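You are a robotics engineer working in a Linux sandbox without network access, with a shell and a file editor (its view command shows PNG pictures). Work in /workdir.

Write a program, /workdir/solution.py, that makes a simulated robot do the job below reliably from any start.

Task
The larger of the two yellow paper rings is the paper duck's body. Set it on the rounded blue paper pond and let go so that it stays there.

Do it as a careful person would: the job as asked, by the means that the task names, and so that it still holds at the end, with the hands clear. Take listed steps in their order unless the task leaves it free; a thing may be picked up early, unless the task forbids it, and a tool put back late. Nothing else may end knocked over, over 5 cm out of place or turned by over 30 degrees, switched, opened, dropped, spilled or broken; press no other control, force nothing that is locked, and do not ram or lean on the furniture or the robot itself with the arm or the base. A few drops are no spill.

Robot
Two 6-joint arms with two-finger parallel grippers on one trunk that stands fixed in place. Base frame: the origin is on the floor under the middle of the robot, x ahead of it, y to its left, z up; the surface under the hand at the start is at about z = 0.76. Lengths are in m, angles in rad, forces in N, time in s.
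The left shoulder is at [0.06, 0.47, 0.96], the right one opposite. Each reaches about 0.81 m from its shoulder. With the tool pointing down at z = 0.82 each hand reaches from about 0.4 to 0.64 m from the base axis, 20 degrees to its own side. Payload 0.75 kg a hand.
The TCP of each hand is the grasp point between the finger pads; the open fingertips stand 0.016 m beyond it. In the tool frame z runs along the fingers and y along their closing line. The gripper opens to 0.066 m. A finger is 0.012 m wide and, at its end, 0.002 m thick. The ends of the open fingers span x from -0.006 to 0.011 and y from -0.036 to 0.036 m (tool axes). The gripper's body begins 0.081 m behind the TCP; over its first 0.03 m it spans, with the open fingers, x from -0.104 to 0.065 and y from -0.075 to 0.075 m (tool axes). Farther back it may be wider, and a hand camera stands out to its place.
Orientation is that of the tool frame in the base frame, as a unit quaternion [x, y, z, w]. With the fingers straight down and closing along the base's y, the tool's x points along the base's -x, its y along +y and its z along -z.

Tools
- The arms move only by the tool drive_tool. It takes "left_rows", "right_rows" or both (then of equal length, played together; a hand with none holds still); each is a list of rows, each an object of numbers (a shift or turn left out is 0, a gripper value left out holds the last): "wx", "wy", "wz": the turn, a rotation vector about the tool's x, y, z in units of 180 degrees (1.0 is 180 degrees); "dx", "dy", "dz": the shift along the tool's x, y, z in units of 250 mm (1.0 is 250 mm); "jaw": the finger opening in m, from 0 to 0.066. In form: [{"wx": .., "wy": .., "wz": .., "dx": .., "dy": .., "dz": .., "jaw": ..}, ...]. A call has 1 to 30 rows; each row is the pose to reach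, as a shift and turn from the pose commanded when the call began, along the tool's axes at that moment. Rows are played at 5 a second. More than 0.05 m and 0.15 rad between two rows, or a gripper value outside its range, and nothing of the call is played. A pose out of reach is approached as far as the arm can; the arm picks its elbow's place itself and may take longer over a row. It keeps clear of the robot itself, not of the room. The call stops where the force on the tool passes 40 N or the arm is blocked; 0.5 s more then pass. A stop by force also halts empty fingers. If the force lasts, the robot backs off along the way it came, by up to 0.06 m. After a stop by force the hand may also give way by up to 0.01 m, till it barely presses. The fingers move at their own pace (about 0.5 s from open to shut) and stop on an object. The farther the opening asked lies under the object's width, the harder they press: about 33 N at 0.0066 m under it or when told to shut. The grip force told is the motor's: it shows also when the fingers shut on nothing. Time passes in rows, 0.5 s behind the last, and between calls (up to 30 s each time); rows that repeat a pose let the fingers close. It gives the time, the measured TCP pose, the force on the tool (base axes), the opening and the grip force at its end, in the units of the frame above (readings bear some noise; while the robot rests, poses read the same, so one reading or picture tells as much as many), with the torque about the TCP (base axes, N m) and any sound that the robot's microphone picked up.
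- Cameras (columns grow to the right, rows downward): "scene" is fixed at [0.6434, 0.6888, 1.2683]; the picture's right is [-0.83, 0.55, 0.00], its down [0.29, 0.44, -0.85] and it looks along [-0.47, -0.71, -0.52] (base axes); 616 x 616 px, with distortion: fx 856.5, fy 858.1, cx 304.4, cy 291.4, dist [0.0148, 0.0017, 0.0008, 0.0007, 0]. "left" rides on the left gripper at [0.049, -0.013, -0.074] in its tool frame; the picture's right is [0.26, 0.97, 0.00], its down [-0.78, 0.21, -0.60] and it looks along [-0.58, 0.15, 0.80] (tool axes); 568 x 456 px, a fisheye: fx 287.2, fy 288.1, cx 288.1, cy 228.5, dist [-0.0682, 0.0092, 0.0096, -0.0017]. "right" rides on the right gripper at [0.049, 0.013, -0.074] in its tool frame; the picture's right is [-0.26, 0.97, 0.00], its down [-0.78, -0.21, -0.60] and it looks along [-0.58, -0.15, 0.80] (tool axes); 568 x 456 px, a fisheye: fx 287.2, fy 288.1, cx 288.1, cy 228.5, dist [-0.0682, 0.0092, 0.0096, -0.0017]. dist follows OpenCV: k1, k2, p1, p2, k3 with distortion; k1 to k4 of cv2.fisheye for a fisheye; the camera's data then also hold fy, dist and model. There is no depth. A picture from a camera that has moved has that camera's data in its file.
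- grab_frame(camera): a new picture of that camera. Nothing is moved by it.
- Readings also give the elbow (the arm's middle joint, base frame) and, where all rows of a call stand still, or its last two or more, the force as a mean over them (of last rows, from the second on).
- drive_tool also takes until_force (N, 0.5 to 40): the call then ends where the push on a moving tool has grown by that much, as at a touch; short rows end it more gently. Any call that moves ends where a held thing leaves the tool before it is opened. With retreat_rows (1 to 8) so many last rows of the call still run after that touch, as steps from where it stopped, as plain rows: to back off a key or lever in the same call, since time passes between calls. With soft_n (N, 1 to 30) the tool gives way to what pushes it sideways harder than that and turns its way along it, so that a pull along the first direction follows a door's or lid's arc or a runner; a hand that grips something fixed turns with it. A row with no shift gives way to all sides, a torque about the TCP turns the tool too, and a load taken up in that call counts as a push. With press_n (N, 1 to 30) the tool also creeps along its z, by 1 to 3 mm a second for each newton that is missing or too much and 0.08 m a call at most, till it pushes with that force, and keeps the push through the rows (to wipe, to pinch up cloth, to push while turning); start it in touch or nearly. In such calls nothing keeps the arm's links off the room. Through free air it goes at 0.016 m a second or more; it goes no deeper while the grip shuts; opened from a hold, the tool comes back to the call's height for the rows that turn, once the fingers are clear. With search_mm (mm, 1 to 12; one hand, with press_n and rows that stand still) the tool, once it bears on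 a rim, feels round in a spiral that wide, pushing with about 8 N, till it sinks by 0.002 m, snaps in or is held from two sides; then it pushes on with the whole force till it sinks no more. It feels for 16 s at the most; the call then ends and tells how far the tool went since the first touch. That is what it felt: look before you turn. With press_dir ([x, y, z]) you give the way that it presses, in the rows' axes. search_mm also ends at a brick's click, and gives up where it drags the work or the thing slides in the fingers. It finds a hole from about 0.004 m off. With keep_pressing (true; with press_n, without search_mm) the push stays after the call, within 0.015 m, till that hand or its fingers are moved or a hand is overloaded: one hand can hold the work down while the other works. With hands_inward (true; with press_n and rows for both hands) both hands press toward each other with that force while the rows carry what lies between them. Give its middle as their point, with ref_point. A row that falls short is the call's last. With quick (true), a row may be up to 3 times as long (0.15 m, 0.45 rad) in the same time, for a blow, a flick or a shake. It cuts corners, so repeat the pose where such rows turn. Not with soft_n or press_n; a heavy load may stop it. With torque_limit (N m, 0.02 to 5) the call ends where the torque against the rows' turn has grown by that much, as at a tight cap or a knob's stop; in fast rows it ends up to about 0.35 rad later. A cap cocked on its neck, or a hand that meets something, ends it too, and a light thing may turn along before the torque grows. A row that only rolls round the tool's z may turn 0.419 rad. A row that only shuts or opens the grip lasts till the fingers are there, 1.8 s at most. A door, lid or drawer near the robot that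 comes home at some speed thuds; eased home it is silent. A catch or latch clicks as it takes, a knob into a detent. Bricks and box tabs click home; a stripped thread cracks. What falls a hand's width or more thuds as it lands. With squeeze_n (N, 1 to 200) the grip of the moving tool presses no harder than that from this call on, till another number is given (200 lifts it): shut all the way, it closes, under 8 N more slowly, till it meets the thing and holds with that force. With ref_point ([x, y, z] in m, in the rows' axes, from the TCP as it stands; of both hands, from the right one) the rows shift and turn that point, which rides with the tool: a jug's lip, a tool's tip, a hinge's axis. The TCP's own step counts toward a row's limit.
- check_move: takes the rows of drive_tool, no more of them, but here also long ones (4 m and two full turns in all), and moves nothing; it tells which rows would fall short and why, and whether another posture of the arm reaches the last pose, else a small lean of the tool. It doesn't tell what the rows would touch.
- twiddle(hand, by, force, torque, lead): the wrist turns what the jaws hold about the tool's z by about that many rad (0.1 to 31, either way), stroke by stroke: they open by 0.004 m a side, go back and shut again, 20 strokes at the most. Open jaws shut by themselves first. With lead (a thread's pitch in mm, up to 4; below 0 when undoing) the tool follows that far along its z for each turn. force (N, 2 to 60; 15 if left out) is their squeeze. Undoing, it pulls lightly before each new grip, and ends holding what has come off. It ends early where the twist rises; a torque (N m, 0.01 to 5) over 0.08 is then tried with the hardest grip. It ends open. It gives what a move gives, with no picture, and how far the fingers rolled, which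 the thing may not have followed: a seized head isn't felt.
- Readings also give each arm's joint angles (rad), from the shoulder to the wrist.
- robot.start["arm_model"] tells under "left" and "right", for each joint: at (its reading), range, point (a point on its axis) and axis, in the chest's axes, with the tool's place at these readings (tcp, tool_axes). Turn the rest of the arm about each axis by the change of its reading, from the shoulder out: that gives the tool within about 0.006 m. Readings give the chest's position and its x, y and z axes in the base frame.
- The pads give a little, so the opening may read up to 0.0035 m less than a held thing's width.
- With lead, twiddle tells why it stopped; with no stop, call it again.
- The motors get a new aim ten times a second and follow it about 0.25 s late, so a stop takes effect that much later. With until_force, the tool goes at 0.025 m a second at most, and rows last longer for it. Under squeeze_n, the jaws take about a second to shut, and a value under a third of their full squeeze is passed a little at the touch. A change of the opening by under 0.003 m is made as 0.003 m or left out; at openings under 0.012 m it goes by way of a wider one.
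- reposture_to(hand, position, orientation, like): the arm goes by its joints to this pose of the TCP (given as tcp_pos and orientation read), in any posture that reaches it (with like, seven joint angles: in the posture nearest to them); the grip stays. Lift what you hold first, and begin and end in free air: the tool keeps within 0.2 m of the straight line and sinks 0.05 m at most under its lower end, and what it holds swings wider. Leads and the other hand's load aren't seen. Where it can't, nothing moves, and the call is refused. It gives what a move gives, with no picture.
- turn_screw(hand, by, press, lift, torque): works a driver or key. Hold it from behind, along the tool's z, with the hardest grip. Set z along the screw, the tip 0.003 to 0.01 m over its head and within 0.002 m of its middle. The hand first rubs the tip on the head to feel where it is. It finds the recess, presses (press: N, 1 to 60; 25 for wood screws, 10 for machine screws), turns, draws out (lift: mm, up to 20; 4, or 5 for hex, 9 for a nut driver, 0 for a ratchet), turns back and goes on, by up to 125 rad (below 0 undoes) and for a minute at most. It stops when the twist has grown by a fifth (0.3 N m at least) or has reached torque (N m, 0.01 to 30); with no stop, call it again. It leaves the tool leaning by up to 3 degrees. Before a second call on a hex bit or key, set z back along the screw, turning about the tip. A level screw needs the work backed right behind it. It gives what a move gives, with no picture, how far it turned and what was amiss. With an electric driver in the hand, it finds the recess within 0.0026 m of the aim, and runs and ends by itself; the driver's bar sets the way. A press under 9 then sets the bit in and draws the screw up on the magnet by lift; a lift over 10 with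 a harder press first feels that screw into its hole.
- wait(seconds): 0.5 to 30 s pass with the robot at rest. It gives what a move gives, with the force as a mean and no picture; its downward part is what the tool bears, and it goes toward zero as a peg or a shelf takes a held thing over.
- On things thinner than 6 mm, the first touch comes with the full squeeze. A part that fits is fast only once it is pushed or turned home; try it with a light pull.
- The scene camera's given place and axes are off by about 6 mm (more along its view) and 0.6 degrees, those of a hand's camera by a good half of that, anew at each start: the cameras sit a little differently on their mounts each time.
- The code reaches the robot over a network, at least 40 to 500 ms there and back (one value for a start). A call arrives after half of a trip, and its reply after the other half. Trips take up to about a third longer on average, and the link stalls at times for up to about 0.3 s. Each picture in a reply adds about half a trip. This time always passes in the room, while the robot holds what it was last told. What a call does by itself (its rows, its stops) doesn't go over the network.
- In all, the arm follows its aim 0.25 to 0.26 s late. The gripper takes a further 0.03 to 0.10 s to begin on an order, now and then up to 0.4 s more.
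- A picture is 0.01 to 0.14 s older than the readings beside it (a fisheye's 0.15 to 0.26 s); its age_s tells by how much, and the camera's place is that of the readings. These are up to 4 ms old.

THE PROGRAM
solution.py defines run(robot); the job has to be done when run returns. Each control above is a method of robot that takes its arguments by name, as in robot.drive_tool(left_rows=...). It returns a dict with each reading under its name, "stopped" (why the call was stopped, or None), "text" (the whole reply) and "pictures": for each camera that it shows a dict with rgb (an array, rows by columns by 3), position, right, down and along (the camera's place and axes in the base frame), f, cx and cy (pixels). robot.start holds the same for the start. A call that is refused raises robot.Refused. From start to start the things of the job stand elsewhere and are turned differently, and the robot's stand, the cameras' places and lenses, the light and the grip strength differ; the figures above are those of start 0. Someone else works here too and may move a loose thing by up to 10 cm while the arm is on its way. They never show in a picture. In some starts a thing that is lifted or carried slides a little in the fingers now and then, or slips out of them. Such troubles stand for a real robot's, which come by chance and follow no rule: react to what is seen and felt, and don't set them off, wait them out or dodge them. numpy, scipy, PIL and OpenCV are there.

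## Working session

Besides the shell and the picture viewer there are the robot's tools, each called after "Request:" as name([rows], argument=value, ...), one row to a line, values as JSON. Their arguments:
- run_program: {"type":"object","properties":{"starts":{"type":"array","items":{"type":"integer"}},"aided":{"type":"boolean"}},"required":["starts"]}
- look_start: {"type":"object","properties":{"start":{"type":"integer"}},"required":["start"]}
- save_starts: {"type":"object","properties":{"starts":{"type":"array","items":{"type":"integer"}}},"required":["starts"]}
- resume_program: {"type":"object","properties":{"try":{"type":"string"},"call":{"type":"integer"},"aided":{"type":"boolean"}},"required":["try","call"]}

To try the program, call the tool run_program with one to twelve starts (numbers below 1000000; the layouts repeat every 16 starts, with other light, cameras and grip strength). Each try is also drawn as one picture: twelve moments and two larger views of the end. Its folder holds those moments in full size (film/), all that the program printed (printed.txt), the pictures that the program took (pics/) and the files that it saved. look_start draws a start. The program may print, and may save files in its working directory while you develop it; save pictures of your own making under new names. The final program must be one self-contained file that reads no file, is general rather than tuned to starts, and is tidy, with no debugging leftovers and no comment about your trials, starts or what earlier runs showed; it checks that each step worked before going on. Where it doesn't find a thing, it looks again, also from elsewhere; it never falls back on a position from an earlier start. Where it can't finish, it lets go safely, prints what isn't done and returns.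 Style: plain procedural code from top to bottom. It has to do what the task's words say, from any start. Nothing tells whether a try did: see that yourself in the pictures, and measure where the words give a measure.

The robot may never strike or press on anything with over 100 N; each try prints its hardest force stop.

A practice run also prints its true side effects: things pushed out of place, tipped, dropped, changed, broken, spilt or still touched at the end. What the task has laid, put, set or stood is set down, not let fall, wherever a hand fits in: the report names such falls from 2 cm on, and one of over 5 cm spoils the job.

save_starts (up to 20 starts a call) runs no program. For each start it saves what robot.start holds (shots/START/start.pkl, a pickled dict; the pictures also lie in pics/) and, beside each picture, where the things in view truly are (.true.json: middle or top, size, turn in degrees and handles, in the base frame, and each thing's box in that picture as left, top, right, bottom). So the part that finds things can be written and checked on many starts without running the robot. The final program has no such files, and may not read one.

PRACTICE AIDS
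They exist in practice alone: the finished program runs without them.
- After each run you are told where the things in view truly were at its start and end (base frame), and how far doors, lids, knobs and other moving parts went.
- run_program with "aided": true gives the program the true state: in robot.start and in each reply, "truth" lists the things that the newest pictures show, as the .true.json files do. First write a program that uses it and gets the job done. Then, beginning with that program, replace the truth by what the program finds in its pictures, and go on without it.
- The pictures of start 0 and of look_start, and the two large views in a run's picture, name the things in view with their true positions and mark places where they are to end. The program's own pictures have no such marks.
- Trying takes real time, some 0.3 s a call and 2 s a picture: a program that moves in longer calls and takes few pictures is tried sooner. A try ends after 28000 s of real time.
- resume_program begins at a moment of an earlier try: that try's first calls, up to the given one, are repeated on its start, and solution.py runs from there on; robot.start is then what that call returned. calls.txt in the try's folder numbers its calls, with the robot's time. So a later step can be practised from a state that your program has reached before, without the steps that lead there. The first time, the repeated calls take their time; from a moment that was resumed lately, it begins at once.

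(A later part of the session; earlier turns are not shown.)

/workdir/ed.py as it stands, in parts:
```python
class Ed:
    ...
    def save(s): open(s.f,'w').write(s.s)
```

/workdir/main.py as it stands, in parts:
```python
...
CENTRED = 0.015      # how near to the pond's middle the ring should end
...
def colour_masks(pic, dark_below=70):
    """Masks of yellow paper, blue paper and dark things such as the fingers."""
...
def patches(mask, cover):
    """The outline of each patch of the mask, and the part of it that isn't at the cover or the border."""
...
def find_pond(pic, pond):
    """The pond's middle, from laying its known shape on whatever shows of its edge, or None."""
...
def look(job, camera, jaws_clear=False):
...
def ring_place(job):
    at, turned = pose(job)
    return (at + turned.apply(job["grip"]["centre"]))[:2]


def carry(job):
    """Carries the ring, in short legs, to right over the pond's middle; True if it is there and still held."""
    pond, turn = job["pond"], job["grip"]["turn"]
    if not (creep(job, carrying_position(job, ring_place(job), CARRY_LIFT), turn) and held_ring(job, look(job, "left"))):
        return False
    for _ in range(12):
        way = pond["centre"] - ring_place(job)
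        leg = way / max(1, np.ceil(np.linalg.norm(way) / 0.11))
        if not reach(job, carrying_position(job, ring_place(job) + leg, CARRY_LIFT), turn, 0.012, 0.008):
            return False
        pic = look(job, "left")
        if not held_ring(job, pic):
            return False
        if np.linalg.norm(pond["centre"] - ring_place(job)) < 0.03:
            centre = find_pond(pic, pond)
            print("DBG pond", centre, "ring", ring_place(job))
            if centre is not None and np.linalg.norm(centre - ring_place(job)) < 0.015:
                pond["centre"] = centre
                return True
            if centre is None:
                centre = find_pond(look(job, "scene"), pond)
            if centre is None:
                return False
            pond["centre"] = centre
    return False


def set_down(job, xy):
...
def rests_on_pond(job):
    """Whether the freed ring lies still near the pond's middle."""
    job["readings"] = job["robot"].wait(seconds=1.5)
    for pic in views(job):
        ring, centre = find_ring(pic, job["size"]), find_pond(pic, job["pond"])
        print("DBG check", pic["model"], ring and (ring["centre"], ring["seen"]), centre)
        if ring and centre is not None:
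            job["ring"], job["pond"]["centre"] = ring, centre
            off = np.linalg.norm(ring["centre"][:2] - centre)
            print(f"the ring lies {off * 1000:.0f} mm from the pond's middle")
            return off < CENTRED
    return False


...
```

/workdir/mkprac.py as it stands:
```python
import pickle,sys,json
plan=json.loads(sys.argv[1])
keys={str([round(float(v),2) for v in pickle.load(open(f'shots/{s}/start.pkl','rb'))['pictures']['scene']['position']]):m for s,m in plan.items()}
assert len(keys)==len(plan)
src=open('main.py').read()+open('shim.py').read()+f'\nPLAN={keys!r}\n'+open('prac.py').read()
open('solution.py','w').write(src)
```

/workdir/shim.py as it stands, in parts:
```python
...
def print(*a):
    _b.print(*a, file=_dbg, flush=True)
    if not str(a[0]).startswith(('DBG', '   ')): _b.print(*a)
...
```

```bash
cd /workdir && grep -v '^   mv' runs/012_start4/dbg.txt | awk '/staging over/{f=1} f' | cut -c1-220 | head -120
```

```text
staging over at 63.0
   true 45 [0.3805 0.1158 0.7885] 0.817 seam [0.76, 0.76, 0.817, 0.817] [[0.375, 0.32]]
   true 47 [0.3805 0.1158 0.7885] 0.817 seam [0.76, 0.76, 0.817, 0.817] [[0.375, 0.32]]
   true 49 [0.3805 0.1158 0.7885] 0.817 seam [0.76, 0.76, 0.817, 0.817] [[0.375, 0.32]]
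DBG stage 0.085 off -0.4 4.3 83.2 centre [0.382  0.1128 0.7814] axis [-0.007  0.004  1.   ] seen 0.83 ex 0.69 fill 0.97
   true 51 [0.3805 0.1158 0.7885] 0.817 seam [0.76, 0.76, 0.817, 0.817] [[0.375, 0.32]]
DBG stage 0.06 off 7.6 4.5 63.1 centre [0.3818 0.1132 0.782 ] axis [-0.007  0.009  1.   ] seen 0.84 ex 0.76 fill 0.98
   true 53 [0.3805 0.1158 0.7885] 0.817 seam [0.76, 0.76, 0.817, 0.817] [[0.375, 0.32]]
DBG stage 0.06 off -0.3 0.7 54.0 centre [0.3817 0.1133 0.7834] axis [-0.006  0.009  1.   ] seen 0.89 ex 0.80 fill 0.98
   true 55 [0.3805 0.1158 0.7885] 0.817 seam [0.76, 0.76, 0.817, 0.817] [[0.375, 0.32]]
DBG stage 0.049201164847402806 off 1.6 -0.6 53.7 centre [0.3816 0.1133 0.7832] axis [-0.01   0.011  1.   ] seen 0.87 ex 0.76 fill 0.98
   true 57 [0.3805 0.1158 0.7885] 0.817 seam [0.76, 0.76, 0.817, 0.817] [[0.375, 0.32]]
DBG stage 0.025 off 1.5 -1.4 22.6 centre [0.3818 0.1138 0.7848] axis [-0.002  0.025  1.   ] seen 0.89 ex 0.89 fill 0.99
   true 59 [0.3805 0.1158 0.7885] 0.817 seam [0.76, 0.76, 0.817, 0.817] [[0.375, 0.32]]
DBG stage 0 off 0.2 -1.1 0.5 centre [0.3816 0.1142 0.7856] axis [0.    0.018 1.   ] seen 0.74 ex 0.84 fill 0.99
   true 61 [0.3805 0.116  0.76  ] 0.817 seam [0.76, 0.76, 0.817, 0.817] [[0.375, 0.32]]
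DBG held [-1.7  0.5 13.6] axis [ 0.  0. -1.] seen 0.64 overlap 0.96 filled 0.99 tcp [0.381  0.1152 0.799 ]
   true 68 [0.3805 0.116  0.8028] 0.846 seam [0.788, 0.788, 0.845, 0.845] [[0.375, 0.32]]
DBG held [-2.2  0.2 11.3] axis [ 0.01  0.01 -1.  ] seen 0.56 overlap 0.98 filled 0.98 tcp [0.3803 0.1162 0.8255]
   true 71 [0.379  0.221  0.8063] 0.849 seam [0.792, 0.791, 0.848, 0.848] [[0.375, 0.32]]
DBG held [-3.6  0.7 12.6] axis [ 0.01  0.   -1.  ] seen 0.63 overlap 0.98 filled 0.99 tcp [0.3785 0.221  0.8285]
   true 73 [0.376  0.3325 0.8175] 0.846 seam [0.789, 0.789, 0.845, 0.845] [[0.375, 0.32]]
DBG held [-3.   0.9 12.4] axis [ 0.02  0.   -1.  ] seen 0.61 overlap 0.99 filled 0.99 tcp [0.3757 0.3305 0.8252]
DBG pond None ring [0.37828431 0.32884905]
   true 74 [0.376  0.3325 0.8175] 0.846 seam [0.789, 0.789, 0.845, 0.845] [[0.375, 0.32]]
   true 76 [0.3765 0.3295 0.8038] 0.847 seam [0.789, 0.789, 0.846, 0.846] [[0.375, 0.32]]
DBG held [-3.   0.9 12.4] axis [ 0.02  0.   -1.  ] seen 0.63 overlap 0.99 filled 0.99 tcp [0.3761 0.3295 0.8258]
DBG pond None ring [0.37883232 0.32787383]
   true 77 [0.3762 0.3295 0.8038] 0.847 seam [0.789, 0.789, 0.846, 0.846] [[0.375, 0.32]]
   true 79 [0.374  0.3312 0.818 ] 0.847 seam [0.789, 0.789, 0.846, 0.846] [[0.375, 0.32]]
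DBG held [-3.   0.9 12.4] axis [ 0.02  0.   -1.  ] seen 0.60 overlap 0.99 filled 0.99 tcp [0.374  0.3291 0.826 ]
DBG pond None ring [0.37660678 0.32744508]
   true 80 [0.3742 0.3312 0.8185] 0.847 seam [0.79, 0.79, 0.846, 0.846] [[0.375, 0.32]]
   true 82 [0.377  0.328  0.8055] 0.849 seam [0.791, 0.791, 0.847, 0.848] [[0.375, 0.32]]
DBG held [-3.1  0.8 12.3] axis [ 0.03  0.   -1.  ] seen 0.62 overlap 0.99 filled 0.99 tcp [0.3763 0.3279 0.8277]
DBG pond None ring [0.37902712 0.32602882]
   true 83 [0.377  0.3272 0.8058] 0.849 seam [0.791, 0.791, 0.848, 0.848] [[0.375, 0.32]]
   true 85 [0.3775 0.3275 0.8063] 0.849 seam [0.792, 0.791, 0.848, 0.848] [[0.375, 0.32]]
DBG held [-3.2  0.7 12.3] axis [ 0.02  0.01 -1.  ] seen 0.65 overlap 0.99 filled 0.99 tcp [0.3771 0.3277 0.8282]
DBG pond None ring [0.37989226 0.32577251]
   true 86 [0.3775 0.3275 0.8065] 0.849 seam [0.792, 0.792, 0.848, 0.848] [[0.375, 0.32]]
   true 88 [0.3782 0.3265 0.8205] 0.85 seam [0.792, 0.792, 0.848, 0.849] [[0.375, 0.32]]
DBG held [-3.2  0.7 12.3] axis [ 0.02  0.01 -1.  ] seen 0.64 overlap 0.99 filled 0.99 tcp [0.3778 0.3281 0.8286]
DBG pond None ring [0.38062575 0.32613702]
   true 89 [0.3782 0.3265 0.8208] 0.85 seam [0.792, 0.792, 0.848, 0.849] [[0.375, 0.32]]
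   true 91 [0.379  0.3265 0.8205] 0.849 seam [0.792, 0.792, 0.848, 0.848] [[0.375, 0.32]]
DBG held [-3.1  0.7 12.4] axis [ 0.02  0.01 -1.  ] seen 0.61 overlap 0.99 filled 0.99 tcp [0.3786 0.3282 0.8283]
DBG pond None ring [0.38141642 0.32634748]
   true 92 [0.3785 0.3265 0.8205] 0.849 seam [0.792, 0.792, 0.848, 0.848] [[0.375, 0.32]]
   true 94 [0.3772 0.3275 0.8192] 0.848 seam [0.791, 0.79, 0.847, 0.847] [[0.375, 0.32]]
DBG held [-3.2  0.7 12.4] axis [ 0.02  0.01 -1.  ] seen 0.65 overlap 0.99 filled 0.99 tcp [0.377  0.327  0.8273]
DBG pond None ring [0.37975442 0.32498069]
   true 95 [0.3772 0.3275 0.8192] 0.848 seam [0.791, 0.79, 0.847, 0.847] [[0.375, 0.32]]
   true 97 [0.3762 0.3278 0.8032] 0.846 seam [0.789, 0.789, 0.845, 0.845] [[0.375, 0.32]]
DBG held [-2.9  0.4 12.6] axis [ 0.02  0.01 -1.  ] seen 0.61 overlap 0.99 filled 0.99 tcp [0.3763 0.3279 0.8253]
DBG pond None ring [0.37859146 0.32592547]
   true 98 [0.376 0.328 0.803] 0.846 seam [0.789, 0.788, 0.845, 0.845] [[0.375, 0.32]]
   true 100 [0.3755 0.3312 0.817 ] 0.846 seam [0.788, 0.788, 0.845, 0.845] [[0.375, 0.32]]
DBG held [-3.4  1.4 12.6] axis [ 0.02  0.02 -1.  ] seen 0.59 overlap 0.99 filled 0.99 tcp [0.3752 0.329  0.8249]
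DBG pond None ring [0.3784803  0.32742745]
   true 101 [0.3755 0.3312 0.817 ] 0.846 seam [0.788, 0.788, 0.845, 0.845] [[0.375, 0.32]]
   true 103 [0.375  0.3315 0.817 ] 0.845 seam [0.788, 0.788, 0.845, 0.845] [[0.375, 0.32]]
DBG held [-3.6  1.6 13.1] axis [ 0.02  0.02 -1.  ] seen 0.59 overlap 0.99 filled 0.99 tcp [0.3748 0.3294 0.8248]
DBG pond None ring [0.37835343 0.32787881]
   true 104 [0.375  0.3315 0.817 ] 0.845 seam [0.788, 0.788, 0.845, 0.845] [[0.375, 0.32]]
   true 105 [0.375  0.3315 0.817 ] 0.845 seam [0.788, 0.788, 0.845, 0.845] [[0.375, 0.32]]
DBG held [-3.5  1.4 13. ] axis [ 0.01  0.03 -1.  ] seen 0.60 overlap 0.99 filled 0.99 tcp [0.3748 0.3294 0.8248]
the ring isn't set on the pond yet; looking again
   true 119 [0.372  0.3295 0.7885] 0.817 seam [0.76, 0.76, 0.817, 0.817] [[0.375, 0.32]]
   true 120 [0.372  0.3295 0.7885] 0.817 seam [0.76, 0.76, 0.817, 0.817] [[0.375, 0.32]]
   true 121 [0.372  0.3295 0.7885] 0.817 seam [0.76, 0.76, 0.817, 0.817] [[0.375, 0.32]]
   true 123 [0.372  0.3295 0.7885] 0.817 seam [0.76, 0.76, 0.817, 0.817] [[0.375, 0.32]]
   true 124 [0.372  0.3295 0.7885] 0.817 seam [0.76, 0.76, 0.817, 0.817] [[0.375, 0.32]]
   true 125 [0.372  0.3295 0.7885] 0.817 seam [0.76, 0.76, 0.817, 0.817] [[0.375, 0.32]]
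   true 127 [0.372  0.3295 0.7885] 0.817 seam [0.76, 0.76, 0.817, 0.817] [[0.375, 0.32]]
   true 129 [0.372  0.3295 0.7885] 0.817 seam [0.76, 0.76, 0.817, 0.817] [[0.375, 0.32]]
the ring isn't set on the pond yet; looking again
   true 130 [0.372  0.3295 0.7885] 0.817 seam [0.76, 0.76, 0.817, 0.817] [[0.375, 0.32]]
   true 131 [0.372  0.3295 0.7885] 0.817 seam [0.76, 0.76, 0.817, 0.817] [[0.375, 0.32]]
   true 132 [0.372  0.3295 0.7885] 0.817 seam [0.76, 0.76, 0.817, 0.817] [[0.375, 0.32]]
   true 134 [0.372  0.3295 0.7885] 0.817 seam [0.76, 0.76, 0.817, 0.817] [[0.375, 0.32]]
   true 136 [0.372  0.3295 0.7885] 0.817 seam [0.76, 0.76, 0.817, 0.817] [[0.375, 0.32]]
the ring isn't set on the pond yet; looking again
   true 137 [0.372  0.3295 0.7885] 0.817 seam [0.76, 0.76, 0.817, 0.817] [[0.375, 0.32]]
   true 138 [0.372  0.3295 0.7885] 0.817 seam [0.76, 0.76, 0.817, 0.817] [[0.375, 0.32]]
   true 139 [0.372  0.3295 0.7885] 0.817 seam [0.76, 0.76, 0.817, 0.817] [[0.375, 0.32]]
   true 141 [0.372  0.3295 0.7885] 0.817 seam [0.76, 0.76, 0.817, 0.817] [[0.375, 0.32]]
   true 142 [0.372  0.3295 0.7885] 0.817 seam [0.76, 0.76, 0.817, 0.817] [[0.375, 0.32]]
   true 143 [0.372  0.3295 0.7885] 0.817 seam [0.76, 0.76, 0.817, 0.817] [[0.375, 0.32]]
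   true 145 [0.372  0.3295 0.7885] 0.817 seam [0.76, 0.76, 0.817, 0.817] [[0.375, 0.32]]
   true 147 [0.372  0.3295 0.7885] 0.817 seam [0.76, 0.76, 0.817, 0.817] [[0.375, 0.32]]
the ring isn't set on the pond yet; looking again
   true 148 [0.372  0.3295 0.7885] 0.817 seam [0.76, 0.76, 0.817, 0.817] [[0.375, 0.32]]
   true 149 [0.372  0.3295 0.7885] 0.817 seam [0.76, 0.76, 0.817, 0.817] [[0.375, 0.32]]
   true 150 [0.372  0.3295 0.7885] 0.817 seam [0.76, 0.76, 0.817, 0.817] [[0.375, 0.32]]
   true 152 [0.372  0.3295 0.7885] 0.817 seam [0.76, 0.76, 0.817, 0.817] [[0.375, 0.32]]
   true 154 [0.372  0.3295 0.7885] 0.817 seam [0.76, 0.76, 0.817, 0.817] [[0.375, 0.32]]
the ring isn't set on the pond yet; looking again
   true 155 [0.372  0.3295 0.7885] 0.817 seam [0.76, 0.76, 0.817, 0.817] [[0.375, 0.32]]
   true 156 [0.372  0.3295 0.7885] 0.817 seam [0.76, 0.76, 0.817, 0.817] [[0.375, 0.32]]
   true 157 [0.372  0.3295 0.7885] 0.817 seam [0.76, 0.76, 0.817, 0.817] [[0.375, 0.32]]
   true 159 [0.372  0.3295 0.7885] 0.817 seam [0.76, 0.76, 0.817, 0.817] [[0.375, 0.32]]
   true 160 [0.372  0.3295 0.7885] 0.817 seam [0.76, 0.76, 0.817, 0.817] [[0.375, 0.32]]
   true 161 [0.372  0.3295 0.7885] 0.817 seam [0.76, 0.76, 0.817, 0.817] [[0.375, 0.32]]
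   true 163 [0.372  0.3295 0.7885] 0.817 seam [0.76, 0.76, 0.817, 0.817] [[0.375, 0.32]]
   true 165 [0.372  0.3295 0.7885] 0.817 seam [0.76, 0.76, 0.817, 0.817] [[0.375, 0.32]]
the ring isn't set on the pond yet; looking again
   true 166 [0.372  0.3295 0.7885] 0.817 seam [0.76, 0.76, 0.817, 0.817] [[0.375, 0.32]]
   true 167 [0.372  0.3295 0.7885] 0.817 seam [0.76, 0.76, 0.817, 0.817] [[0.375, 0.32]]
   true 168 [0.372  0.3295 0.7885] 0.817 seam [0.76, 0.76, 0.817, 0.817] [[0.375, 0.32]]
   true 170 [0.372  0.3295 0.7885] 0.817 seam [0.76, 0.76, 0.817, 0.817] [[0.375, 0.32]]
   true 171 [0.372  0.3295 0.7885] 0.817 seam [0.76, 0.76, 0.817, 0.817] [[0.375, 0.32]]
   true 172 [0.372  0.3295 0.7885] 0.817 seam [0.76, 0.76, 0.817, 0.817] [[0.375, 0.32]]
   true 174 [0.372  0.3295 0.7885] 0.817 seam [0.76, 0.76, 0.817, 0.817] [[0.375, 0.32]]
   true 176 [0.372  0.3295 0.7885] 0.817 seam [0.76, 0.76, 0.817, 0.817] [[0.375, 0.32]]
the ring isn't set on the pond yet; looking again
   true 177 [0.372  0.3295 0.7885] 0.817 seam [0.76, 0.76, 0.817, 0.817] [[0.375, 0.32]]
   true 178 [0.372  0.3295 0.7885] 0.817 seam [0.76, 0.76, 0.817, 0.817] [[0.375, 0.32]]
   true 179 [0.372  0.3295 0.7885] 0.817 seam [0.76, 0.76, 0.817, 0.817] [[0.375, 0.32]]
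   true 182 [0.372  0.3295 0.7885] 0.817 seam [0.76, 0.76, 0.817, 0.817] [[0.375, 0.32]]
```

View /workdir/runs/012_start4/film.png

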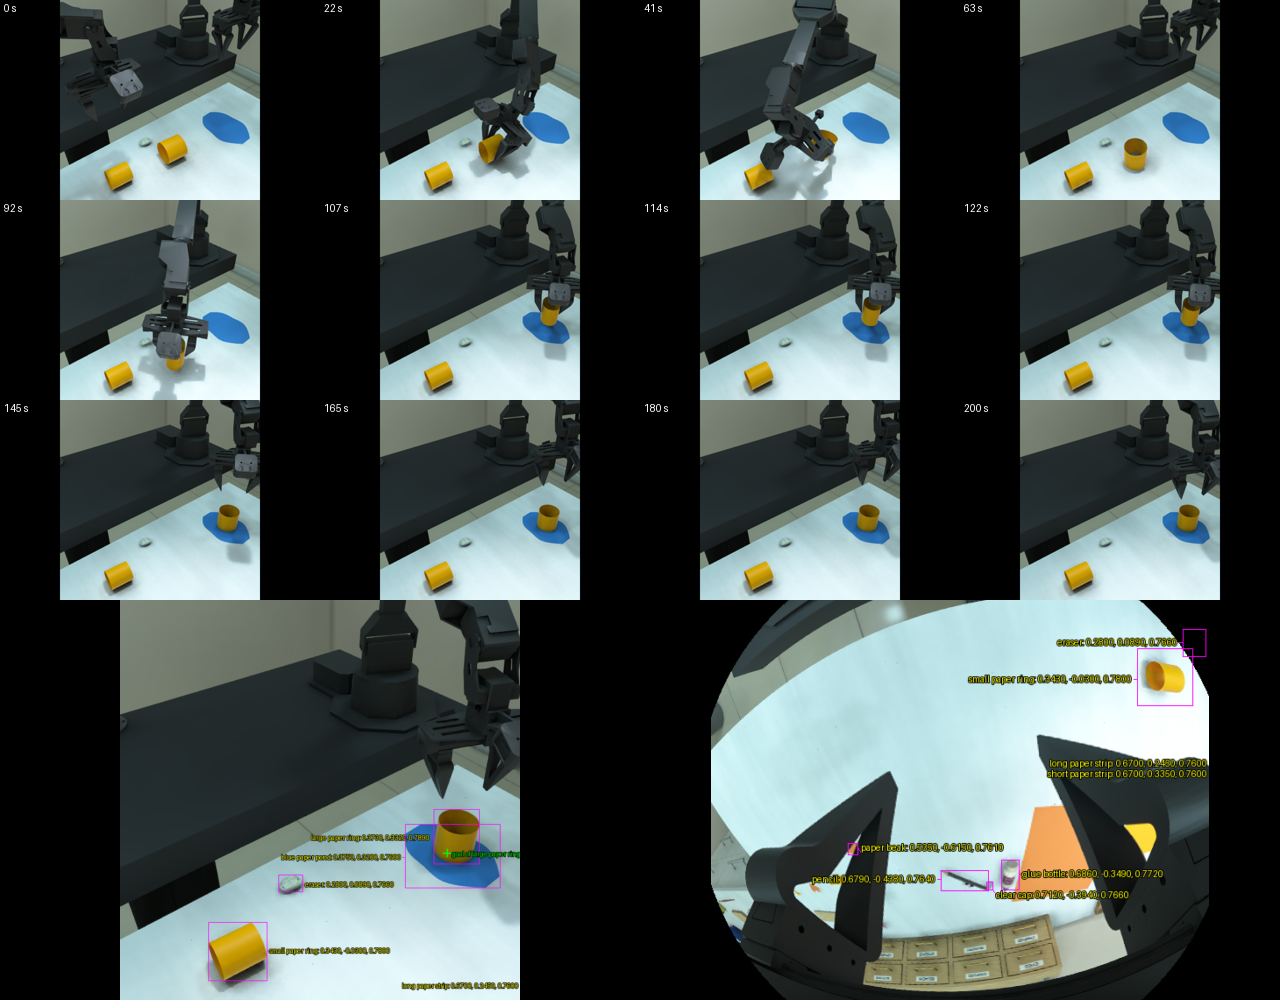

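```bash
cd /workdir && grep -v '^   true' runs/012_start4/dbg.txt | awk '/mv left 10[6-9]/{f=1} f' | cut -c1-200 | head -60; cat v8.py; python - <<'E'
import pickle,numpy as np
from PIL import Image
log=pickle.load(open('/workdir/runs/012_start4/log.pkl','rb'))
ims=[]
for i in [73,74,119,120,121,123,124,125,127,129]:
    n,kw,r=log[i]
    p=r['pictures'][kw['camera']]
    print(i,kw,r['clock'])
    ims.append(Image.fromarray(p['rgb']).resize((400,340)))
W=Image.new('RGB',(1600,1020))
for k,im in enumerate(ims): W.paste(im,(k%4*400,k//4*340))
W.save('/tmp/v.png')
E
```

```text
   mv left 106 t 125.9 rows 3 [0.3772, 0.3296, 0.8223] 0.0491 
   mv left 107 t 127.3 rows 3 [0.3757, 0.33, 0.8186] 0.0491 
   mv left 108 t 128.8 rows 4 [0.3747, 0.3297, 0.807] 0.0491 
   mv left 109 t 130.1 rows 3 [0.3717, 0.3295, 0.7988] 0.0491 
   mv left 110 t 132.3 rows 5 [0.3716, 0.3293, 0.7988] 0.066 
   mv left 111 t 133.6 rows 3 [0.3716, 0.3294, 0.7987] 0.066 
   mv left 112 t 134.8 rows 3 [0.368, 0.3312, 0.799] 0.066 
   mv left 113 t 136.1 rows 3 [0.369, 0.3304, 0.8012] 0.066 
   mv left 114 t 137.4 rows 3 [0.3717, 0.3289, 0.8058] 0.066 
   mv left 115 t 138.9 rows 4 [0.3733, 0.3289, 0.8166] 0.066 
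   mv left 116 t 140.6 rows 5 [0.3714, 0.3297, 0.8364] 0.066 
   mv left 117 t 142.2 rows 5 [0.3726, 0.3292, 0.8757] 0.066 
   mv left 118 t 143.5 rows 3 [0.3727, 0.3296, 0.9011] 0.066 
the ring isn't set on the pond yet; looking again
   mv left 122 t 147.6 rows 5 [0.3643, 0.3421, 0.9282] 0.066 
   mv left 126 t 151.2 rows 2 [0.3593, 0.3464, 0.9265] 0.066 
   mv left 128 t 153.5 rows 5 [0.3713, 0.3269, 0.8855] 0.066 
the ring isn't set on the pond yet; looking again
   mv left 133 t 157.1 rows 3 [0.3601, 0.3441, 0.9174] 0.066 
   mv left 135 t 159.6 rows 5 [0.3739, 0.3289, 0.8859] 0.066 
the ring isn't set on the pond yet; looking again
   mv left 140 t 163.2 rows 3 [0.3613, 0.3433, 0.9166] 0.066 
   mv left 144 t 166.5 rows 2 [0.3596, 0.3466, 0.9276] 0.066 
   mv left 146 t 169.0 rows 6 [0.3778, 0.3254, 0.8851] 0.066 
the ring isn't set on the pond yet; looking again
   mv left 151 t 172.8 rows 3 [0.3592, 0.3448, 0.9161] 0.066 
   mv left 153 t 175.1 rows 5 [0.3727, 0.3306, 0.885] 0.066 
the ring isn't set on the pond yet; looking again
   mv left 158 t 178.4 rows 3 [0.3599, 0.3407, 0.9183] 0.066 
   mv left 162 t 181.4 rows 2 [0.3596, 0.3457, 0.9245] 0.066 
   mv left 164 t 183.7 rows 5 [0.3747, 0.3284, 0.8875] 0.066 
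the ring isn't set on the pond yet; looking again
   mv left 169 t 187.1 rows 3 [0.3629, 0.3431, 0.9195] 0.066 
   mv left 173 t 190.2 rows 2 [0.3596, 0.345, 0.9273] 0.066 
   mv left 175 t 192.7 rows 5 [0.3732, 0.3264, 0.8868] 0.066 
the ring isn't set on the pond yet; looking again
   mv left 180 t 196.3 rows 3 [0.3604, 0.3458, 0.9142] 0.066 
   mv left 181 t 197.4 rows 2 [0.3595, 0.346, 0.9277] 0.066 
   mv left 183 t 199.8 rows 5 [0.3722, 0.3289, 0.8839] 0.066 
the ring isn't set on the pond yet; looking again
DBG mount [[0.6, -1.0, -0.3], [0.0, -1.0, -0.0]] {'radius': np.float64(0.02989835268461474), 'length': np.float64(0.05642133545535849)}
not done: the large ring could not be set on the pond
import pickle,sys,numpy as np,cv2
import main as M
log=pickle.load(open(sys.argv[1]+'/log.pkl','rb'))
t0=float(sys.argv[2]); ims=[]; t=0
for i,(n,kw,r) in enumerate(log):
    t=r.get('clock',t)
    if n=='grab_frame' and t>t0 and kw['camera']=='left' and len(ims)<6:
        pic=r['pictures']['left']
        y,b,d=M.colour_masks(pic)
        im=pic['rgb'].copy()
        for o,e in M.patches(y,d):
            im[o[:,1],o[:,0]]=(255,0,0); im[e[:,1],e[:,0]]=(0,255,0)
        cv2.putText(im,str(i),(5,20),0,0.7,(255,255,255),2)
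        ims.append(im)
cv2.imwrite('/tmp/v.png',np.vstack([np.hstack(ims[:3]),np.hstack(ims[3:])])[:,:,::-1])Traceback (most recent call last):
  File "<stdin>", line 8, in <module>
KeyError: 'clock'
```

View /tmp/v.png

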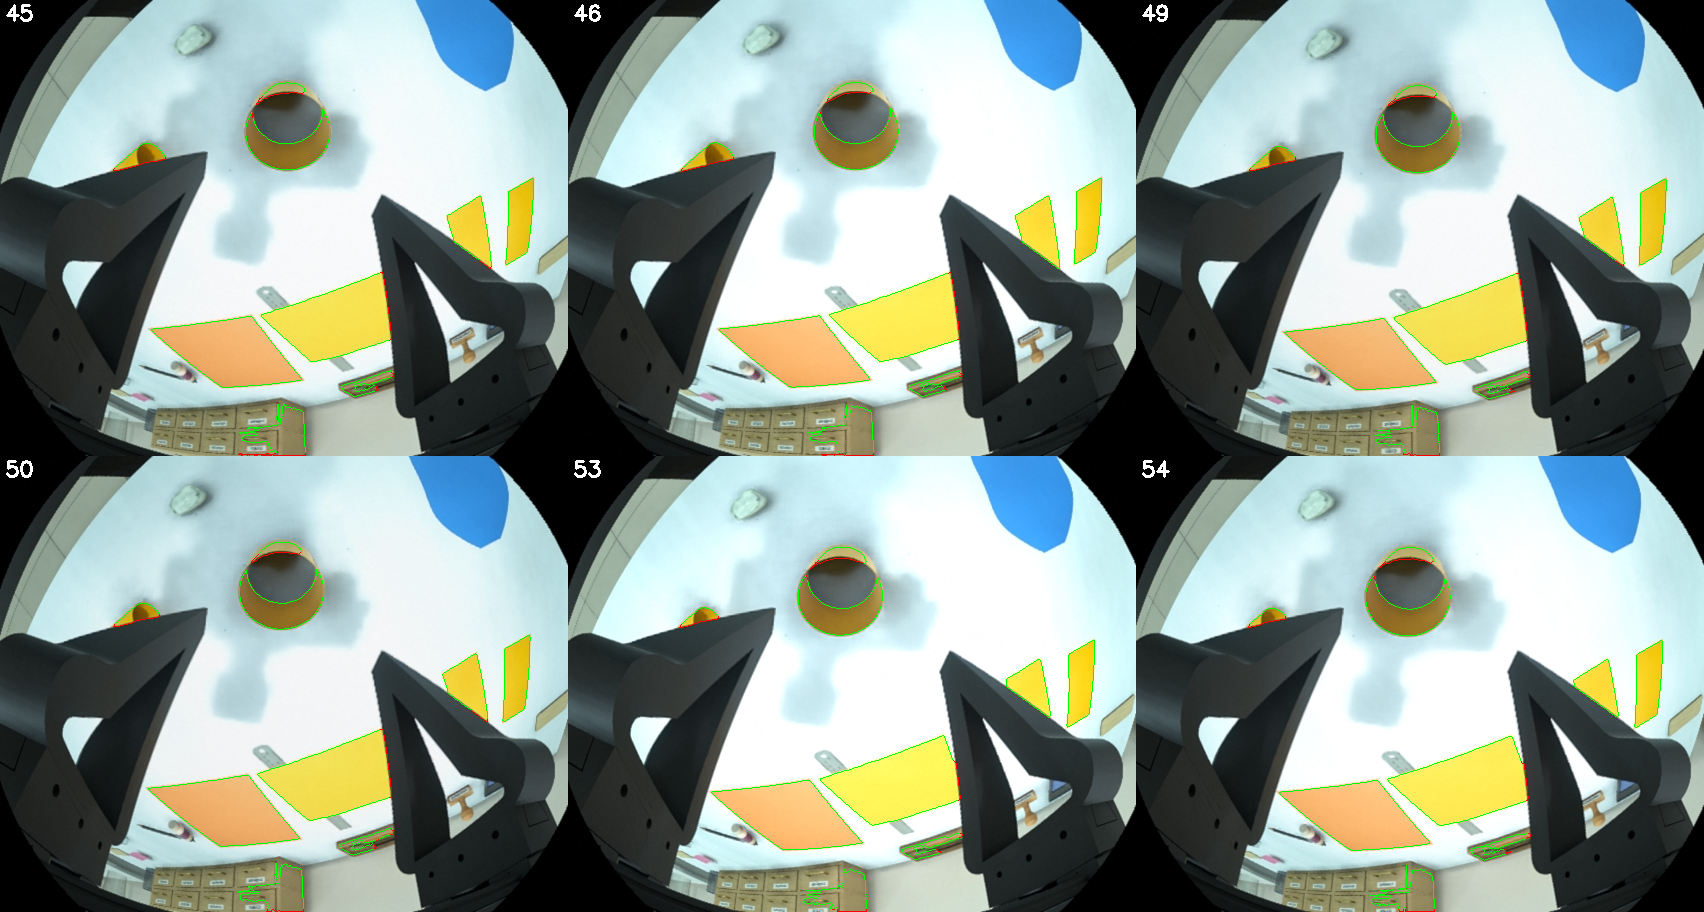

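```bash
cd /workdir && python - <<'E'
import pickle,numpy as np,cv2
import main as M
log=pickle.load(open('/workdir/runs/012_start4/log.pkl','rb'))
ims=[]
for i in [73,74,119,120,121,123,124,125,127,129,130,134]:
    n,kw,r=log[i]
    p=r['pictures'][kw['camera']]
    im=p['rgb'].copy()
    y,b,d=M.colour_masks(p)
    for o,e in M.patches(y,d):
        im[o[:,1],o[:,0]]=(255,0,0); im[e[:,1],e[:,0]]=(0,255,0)
    for o,e in M.patches(b,y|d):
        im[o[:,1],o[:,0]]=(255,0,255); im[e[:,1],e[:,0]]=(255,255,255)
    im=cv2.resize(im,(440,360)); cv2.putText(im,str(i),(5,20),0,0.7,(255,0,0),2)
    ims.append(im)
cv2.imwrite('/tmp/v.png',np.vstack([np.hstack(ims[k:k+4]) for k in (0,4,8)])[:,:,::-1])
for i in (118,122,126,128,133,135,183):
    print(i,log[i][2]['left_orientation'],log[i][2]['left_joint angles'])
E
```

```text
118 [0.406, 0.914, 0.0, 0.0] [0.422, 0.086, 0.0, 2.021, 0.0, 1.037, -0.415]
122 [0.2, 0.98, 0.003, 0.008] [0.403, -0.003, 0.0, 2.032, -0.01, 1.101, 0.005]
126 [0.193, 0.981, 0.004, 0.0] [0.396, -0.012, 0.0, 2.047, -0.009, 1.108, 0.009]
128 [0.193, 0.981, 0.0, 0.004] [0.431, 0.108, 0.0, 2.051, -0.003, 0.976, 0.044]
133 [0.195, 0.981, 0.0, -0.006] [0.396, 0.014, 0.0, 2.049, 0.002, 1.091, 0.002]
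135 [0.194, 0.981, -0.003, 0.005] [0.421, 0.112, 0.0, 2.046, 0.003, 0.976, 0.026]
183 [0.196, 0.981, -0.003, 0.003] [0.422, 0.112, 0.0, 2.053, 0.007, 0.97, 0.023]
```

View /tmp/v.png

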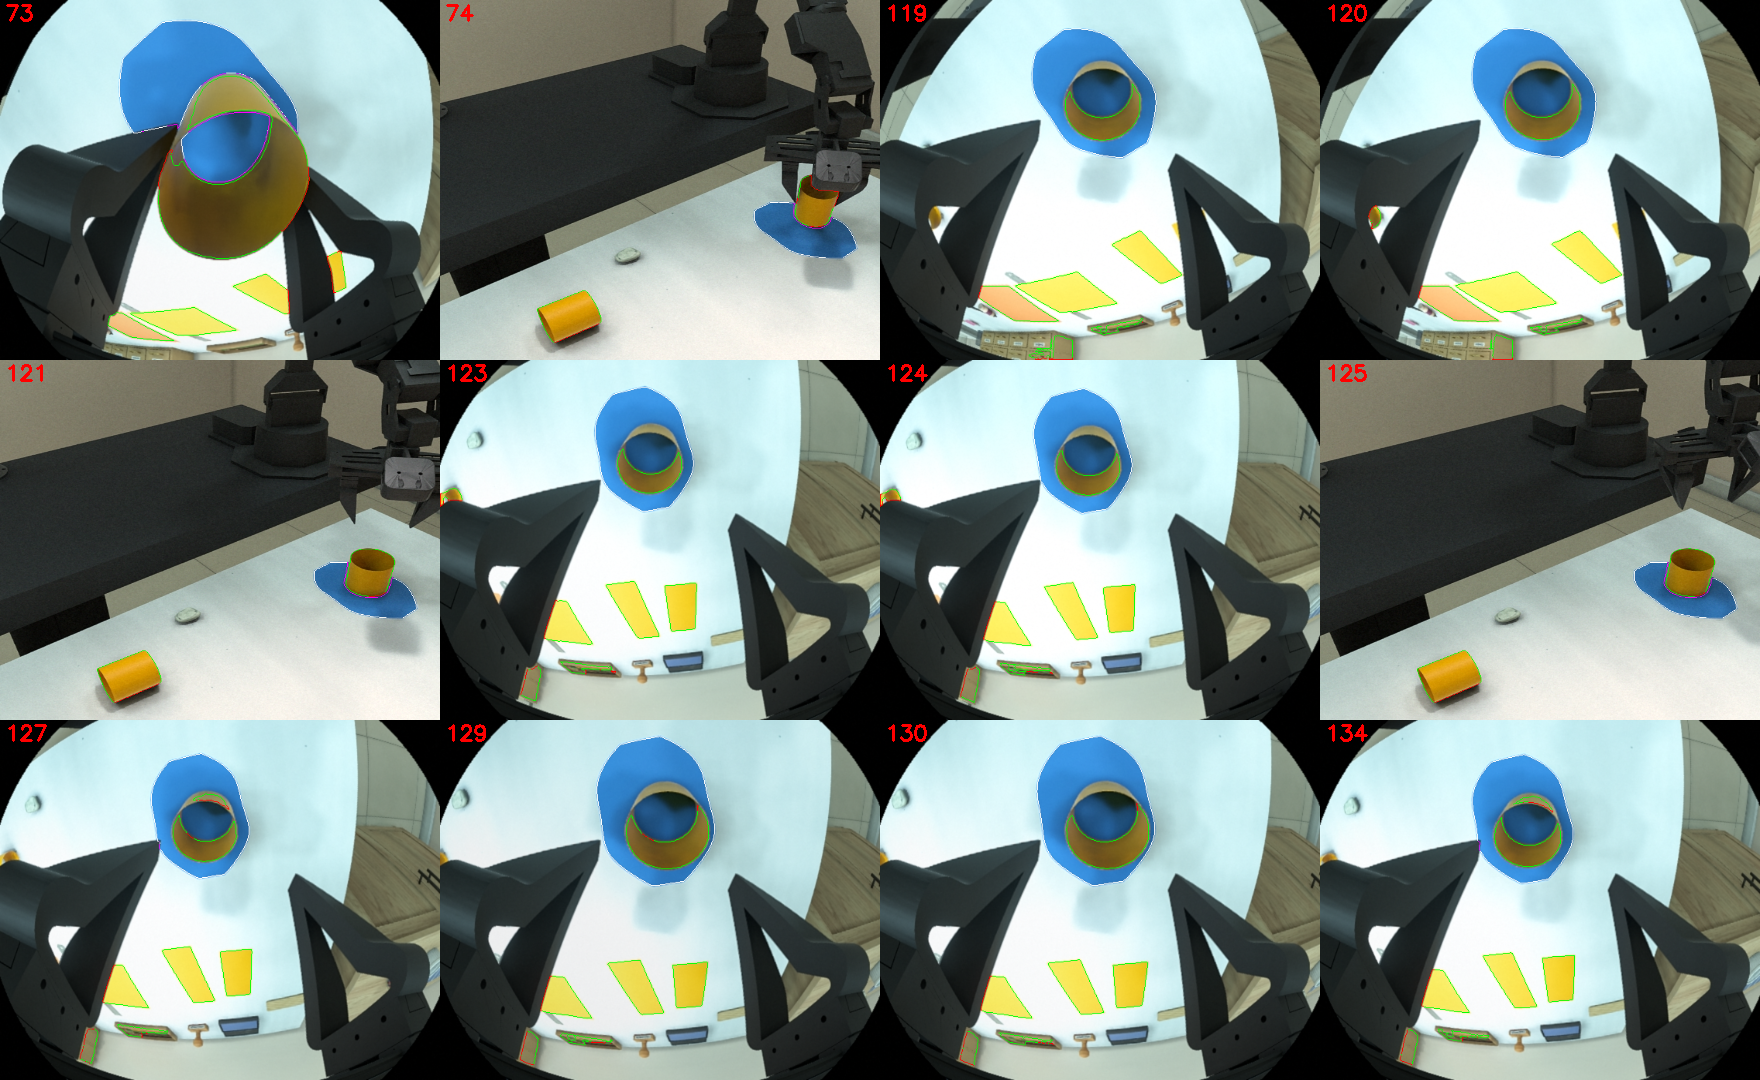

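```bash
cd /workdir && cp main.py main_v10.py && python - <<'E'
s=open('main.py').read()
old='''            if centre is not None and np.linalg.norm(centre - ring_place(job)) < 0.015:
                pond["centre"] = centre
                return True
            if centre is None:
                centre = find_pond(look(job, "scene"), pond)
            if centre is None:
                return False
            pond["centre"] = centre
'''
new='''            if centre is None:
                centre = find_pond(look(job, "scene"), pond)
            if centre is None:
                return False
            pond["centre"] = centre
            if np.linalg.norm(centre - ring_place(job)) < CENTRED:
                return True
'''
assert s.count(old)==1
s=s.replace(old,new)
old='''"""Whether the freed ring lies still near the pond's middle."""'''
new='''"""Whether the freed ring, given time to settle, lies near the pond's middle."""'''
assert s.count(old)==1
s=s.replace(old,new)
open('main.py','w').write(s)
E
python mkprac.py '{"4":{"stand":1},"2":{"pond":[0.06,-0.07]},"8":{"slide":[0.008,0.006,0.1]}}' && python -c "import ast;ast.parse(open('solution.py').read());print('ok')"
```

```text
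ok
```

Request:
run_program(starts=[4,2,8], aided=true)

```text
start 4: the program ran to its end; ended at 136 s after 98 calls; force stops 0; side effects: none; picture: runs/013_start4/film.png
truly, at the start (base frame, m): large paper ring middle [0.363, 0.12, 0.786], its own corners [[0.368, 0.091, 0.762], [0.355, 0.093, 0.76], [0.361, 0.149, 0.76], [0.375, 0.147, 0.762]], 33% lying open; blue paper pond middle [0.375, 0.32, 0.76], its own corners [[0.32, 0.28, 0.76], [0.423, 0.278, 0.76], [0.42, 0.365, 0.76], [0.318, 0.356, 0.76]], 100% lying open; small paper ring middle [0.343, -0.03, 0.78], its own corners [[0.349, -0.058, 0.762], [0.336, -0.057, 0.76], [0.341, -0.002, 0.76], [0.354, -0.004, 0.762]], 33% lying open; eraser middle [0.28, 0.089, 0.766], turned -90.0 degrees; short paper strip middle [0.67, 0.335, 0.76], its own corners [[0.59, 0.312, 0.76], [0.748, 0.303, 0.76], [0.75, 0.358, 0.76], [0.593, 0.366, 0.76]], 100% lying open; long paper strip middle [0.67, 0.245, 0.76], its own corners [[0.573, 0.212, 0.76], [0.77, 0.223, 0.76], [0.767, 0.277, 0.76], [0.57, 0.267, 0.76]], 100% lying open; yellow paper sheet middle [0.698, 0.013, 0.76], its own corners [[0.61, 0.117, 0.76], [0.594, -0.072, 0.76], [0.783, -0.09, 0.76], [0.804, 0.096, 0.76]], 100% lying open
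truly, at the end (base frame, m): large paper ring middle [0.376, 0.33, 0.789], its own corners [[0.397, 0.346, 0.76], [0.387, 0.355, 0.76], [0.387, 0.355, 0.817], [0.397, 0.346, 0.817]], 8% lying open; blue paper pond middle [0.375, 0.32, 0.76], its own corners [[0.32, 0.28, 0.76], [0.423, 0.278, 0.76], [0.42, 0.365, 0.76], [0.318, 0.356, 0.76]], 100% lying open; eraser middle [0.28, 0.089, 0.766], turned -90.0 degrees; short paper strip middle [0.67, 0.335, 0.76], its own corners [[0.59, 0.312, 0.76], [0.748, 0.303, 0.76], [0.75, 0.358, 0.76], [0.593, 0.366, 0.76]], 100% lying open; long paper strip middle [0.67, 0.245, 0.76], its own corners [[0.573, 0.212, 0.76], [0.77, 0.223, 0.76], [0.767, 0.277, 0.76], [0.57, 0.267, 0.76]], 100% lying open; small paper ring middle [0.343, -0.03, 0.78], its own corners [[0.349, -0.058, 0.762], [0.336, -0.057, 0.76], [0.341, -0.002, 0.76], [0.354, -0.004, 0.762]], 33% lying open; paper beak middle [0.535, -0.615, 0.761], its own corners [[0.524, -0.601, 0.761], [0.531, -0.632, 0.761], [0.546, -0.629, 0.761], [0.539, -0.598, 0.761]], 100% lying open; glue bottle middle [0.686, -0.349, 0.772], turned -107.0 degrees; pencil middle [0.679, -0.438, 0.764], turned 128.0 degrees; clear cap middle [0.712, -0.394, 0.766], turned -110.0 degrees
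staged: {'stand': 1}
staging over at 78.4
the ring lies 12 mm from the pond's middle
done: the large ring rests on the pond

start 2: the program ran to its end; ended at 78 s after 49 calls; force stops 0; side effects: none; picture: runs/013_start2/film.png
truly, at the start (base frame, m): large paper ring middle [0.363, 0.07, 0.786], its own corners [[0.368, 0.041, 0.762], [0.355, 0.043, 0.76], [0.361, 0.099, 0.76], [0.375, 0.097, 0.762]], 33% lying open; blue paper pond middle [0.375, 0.27, 0.76], its own corners [[0.32, 0.23, 0.76], [0.423, 0.228, 0.76], [0.42, 0.315, 0.76], [0.318, 0.306, 0.76]], 100% lying open; small paper ring middle [0.343, -0.08, 0.78], its own corners [[0.349, -0.108, 0.762], [0.336, -0.107, 0.76], [0.341, -0.052, 0.76], [0.354, -0.054, 0.762]], 33% lying open; eraser middle [0.349, 0.15, 0.766], turned -90.0 degrees; short paper strip middle [0.67, 0.285, 0.76], its own corners [[0.59, 0.262, 0.76], [0.748, 0.253, 0.76], [0.75, 0.308, 0.76], [0.593, 0.316, 0.76]], 100% lying open
truly, at the end (base frame, m): large paper ring middle [0.381, 0.27, 0.786], its own corners [[0.386, 0.241, 0.762], [0.372, 0.243, 0.76], [0.379, 0.299, 0.76], [0.393, 0.297, 0.762]], 33% lying open; blue paper pond middle [0.377, 0.269, 0.76], its own corners [[0.322, 0.229, 0.76], [0.425, 0.227, 0.76], [0.422, 0.314, 0.76], [0.32, 0.305, 0.76]], 100% lying open; eraser middle [0.349, 0.15, 0.766], turned -90.0 degrees; short paper strip middle [0.67, 0.285, 0.76], its own corners [[0.59, 0.262, 0.76], [0.748, 0.253, 0.76], [0.75, 0.308, 0.76], [0.593, 0.316, 0.76]], 100% lying open; long paper strip middle [0.67, 0.195, 0.76], its own corners [[0.573, 0.162, 0.76], [0.77, 0.173, 0.76], [0.767, 0.227, 0.76], [0.57, 0.217, 0.76]], 100% lying open; small paper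 ring middle [0.343, -0.08, 0.78], its own corners [[0.349, -0.108, 0.762], [0.336, -0.107, 0.76], [0.341, -0.052, 0.76], [0.354, -0.054, 0.762]], 33% lying open; glue bottle middle [0.686, -0.399, 0.772], turned -107.0 degrees; paper beak middle [0.535, -0.665, 0.761], its own corners [[0.524, -0.651, 0.761], [0.531, -0.682, 0.761], [0.546, -0.679, 0.761], [0.539, -0.648, 0.761]], 100% lying open; pencil middle [0.679, -0.488, 0.764], turned 128.0 degrees; orange paper sheet middle [0.7, -0.267, 0.76], its own corners [[0.588, -0.129, 0.76], [0.537, -0.332, 0.76], [0.812, -0.406, 0.76], [0.861, -0.199, 0.76]], 100% lying open
staged: {'pond': [0.06, -0.07]}
the ring lies 1 mm from the pond's middle
done: the large ring rests on the pond

start 8: the program ran to its end; ended at 96 s after 68 calls; force stops 0; side effects: none; picture: runs/013_start8/film.png
truly, at the start (base frame, m): large paper ring middle [0.363, 0.07, 0.786], its own corners [[0.368, 0.041, 0.762], [0.355, 0.043, 0.76], [0.361, 0.099, 0.76], [0.375, 0.097, 0.762]], 33% lying open; blue paper pond middle [0.375, 0.27, 0.76], its own corners [[0.32, 0.23, 0.76], [0.423, 0.228, 0.76], [0.42, 0.315, 0.76], [0.318, 0.306, 0.76]], 100% lying open; eraser middle [0.28, 0.106, 0.766], turned -90.0 degrees; small paper ring middle [0.343, -0.08, 0.78], its own corners [[0.349, -0.108, 0.762], [0.336, -0.107, 0.76], [0.341, -0.052, 0.76], [0.354, -0.054, 0.762]], 33% lying open; short paper strip middle [0.67, 0.285, 0.76], its own corners [[0.59, 0.262, 0.76], [0.748, 0.253, 0.76], [0.75, 0.308, 0.76], [0.593, 0.316, 0.76]], 100% lying open; long paper strip middle [0.67, 0.195, 0.76], its own corners [[0.573, 0.162, 0.76], [0.77, 0.173, 0.76], [0.767, 0.227, 0.76], [0.57, 0.217, 0.76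]], 100% lying open
truly, at the end (base frame, m): large paper ring middle [0.378, 0.271, 0.786], its own corners [[0.385, 0.242, 0.762], [0.371, 0.243, 0.76], [0.376, 0.3, 0.76], [0.39, 0.299, 0.762]], 33% lying open; blue paper pond middle [0.375, 0.27, 0.76], its own corners [[0.32, 0.23, 0.76], [0.423, 0.228, 0.76], [0.42, 0.315, 0.76], [0.317, 0.306, 0.76]], 100% lying open; eraser middle [0.28, 0.106, 0.766], turned -90.0 degrees; short paper strip middle [0.67, 0.285, 0.76], its own corners [[0.59, 0.262, 0.76], [0.748, 0.253, 0.76], [0.75, 0.308, 0.76], [0.593, 0.316, 0.76]], 100% lying open; long paper strip middle [0.67, 0.195, 0.76], its own corners [[0.573, 0.162, 0.76], [0.77, 0.173, 0.76], [0.767, 0.227, 0.76], [0.57, 0.217, 0.76]], 100% lying open; small paper ring middle [0.343, -0.08, 0.78], its own corners [[0.349, -0.108, 0.762], [0.336, -0.107, 0.76], [0.341, -0.052, 0.76], [0.354, -0.054, 0.762]], 33% lying open; glue bottle middle [0.686, -0.399, 0.772], turned -107.0 degrees; pencil middle [0.679, -0.488, 0.764], turned 128.0 degrees; orange paper sheet middle [0.7, -0.267, 0.76], its own corners [[0.588, -0.129, 0.76], [0.537, -0.332, 0.76], [0.812, -0.406, 0.76], [0.861, -0.199, 0.76]], 100% lying open
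staged: {'slide': [0.008, 0.006, 0.1]}
staged slide at 64.0 [0.3655 0.174  0.8111]
the ring lies 3 mm from the pond's middle
done: the large ring rests on the pond
```

```bash
cd /workdir && cp main.py main_v11.py && grep -v 'print(f\?"DBG' main.py > solution.py && diff main.py solution.py | grep -c '^<'; grep -n -i 'DBG\|truth\|open(\|pickle\|start [0-9]\|trial' solution.py; python - <<'E'
import ast,re
src=open('/workdir/solution.py').read()
t=ast.parse(src)
names=[n.name for n in t.body if isinstance(n,ast.FunctionDef)]+[n.targets[0].id for n in t.body if isinstance(n,ast.Assign)]
for n in names:
    if len(re.findall(r'\b'+n+r'\b',src))<2: print('unused',n)
for f in t.body:
    if isinstance(f,ast.FunctionDef):
        st={n.id for n in ast.walk(f) if isinstance(n,ast.Name) and isinstance(n.ctx,ast.Store)}|{a.arg for a in f.args.args}
        ld={n.id for n in ast.walk(f) if isinstance(n,ast.Name) and isinstance(n.ctx,ast.Load)}
        if st-ld-{'_'}: print(f.name,st-ld)
print(len(src.splitlines()),max(map(len,src.splitlines())))
E
```

```text
5
unused run
678 121
```

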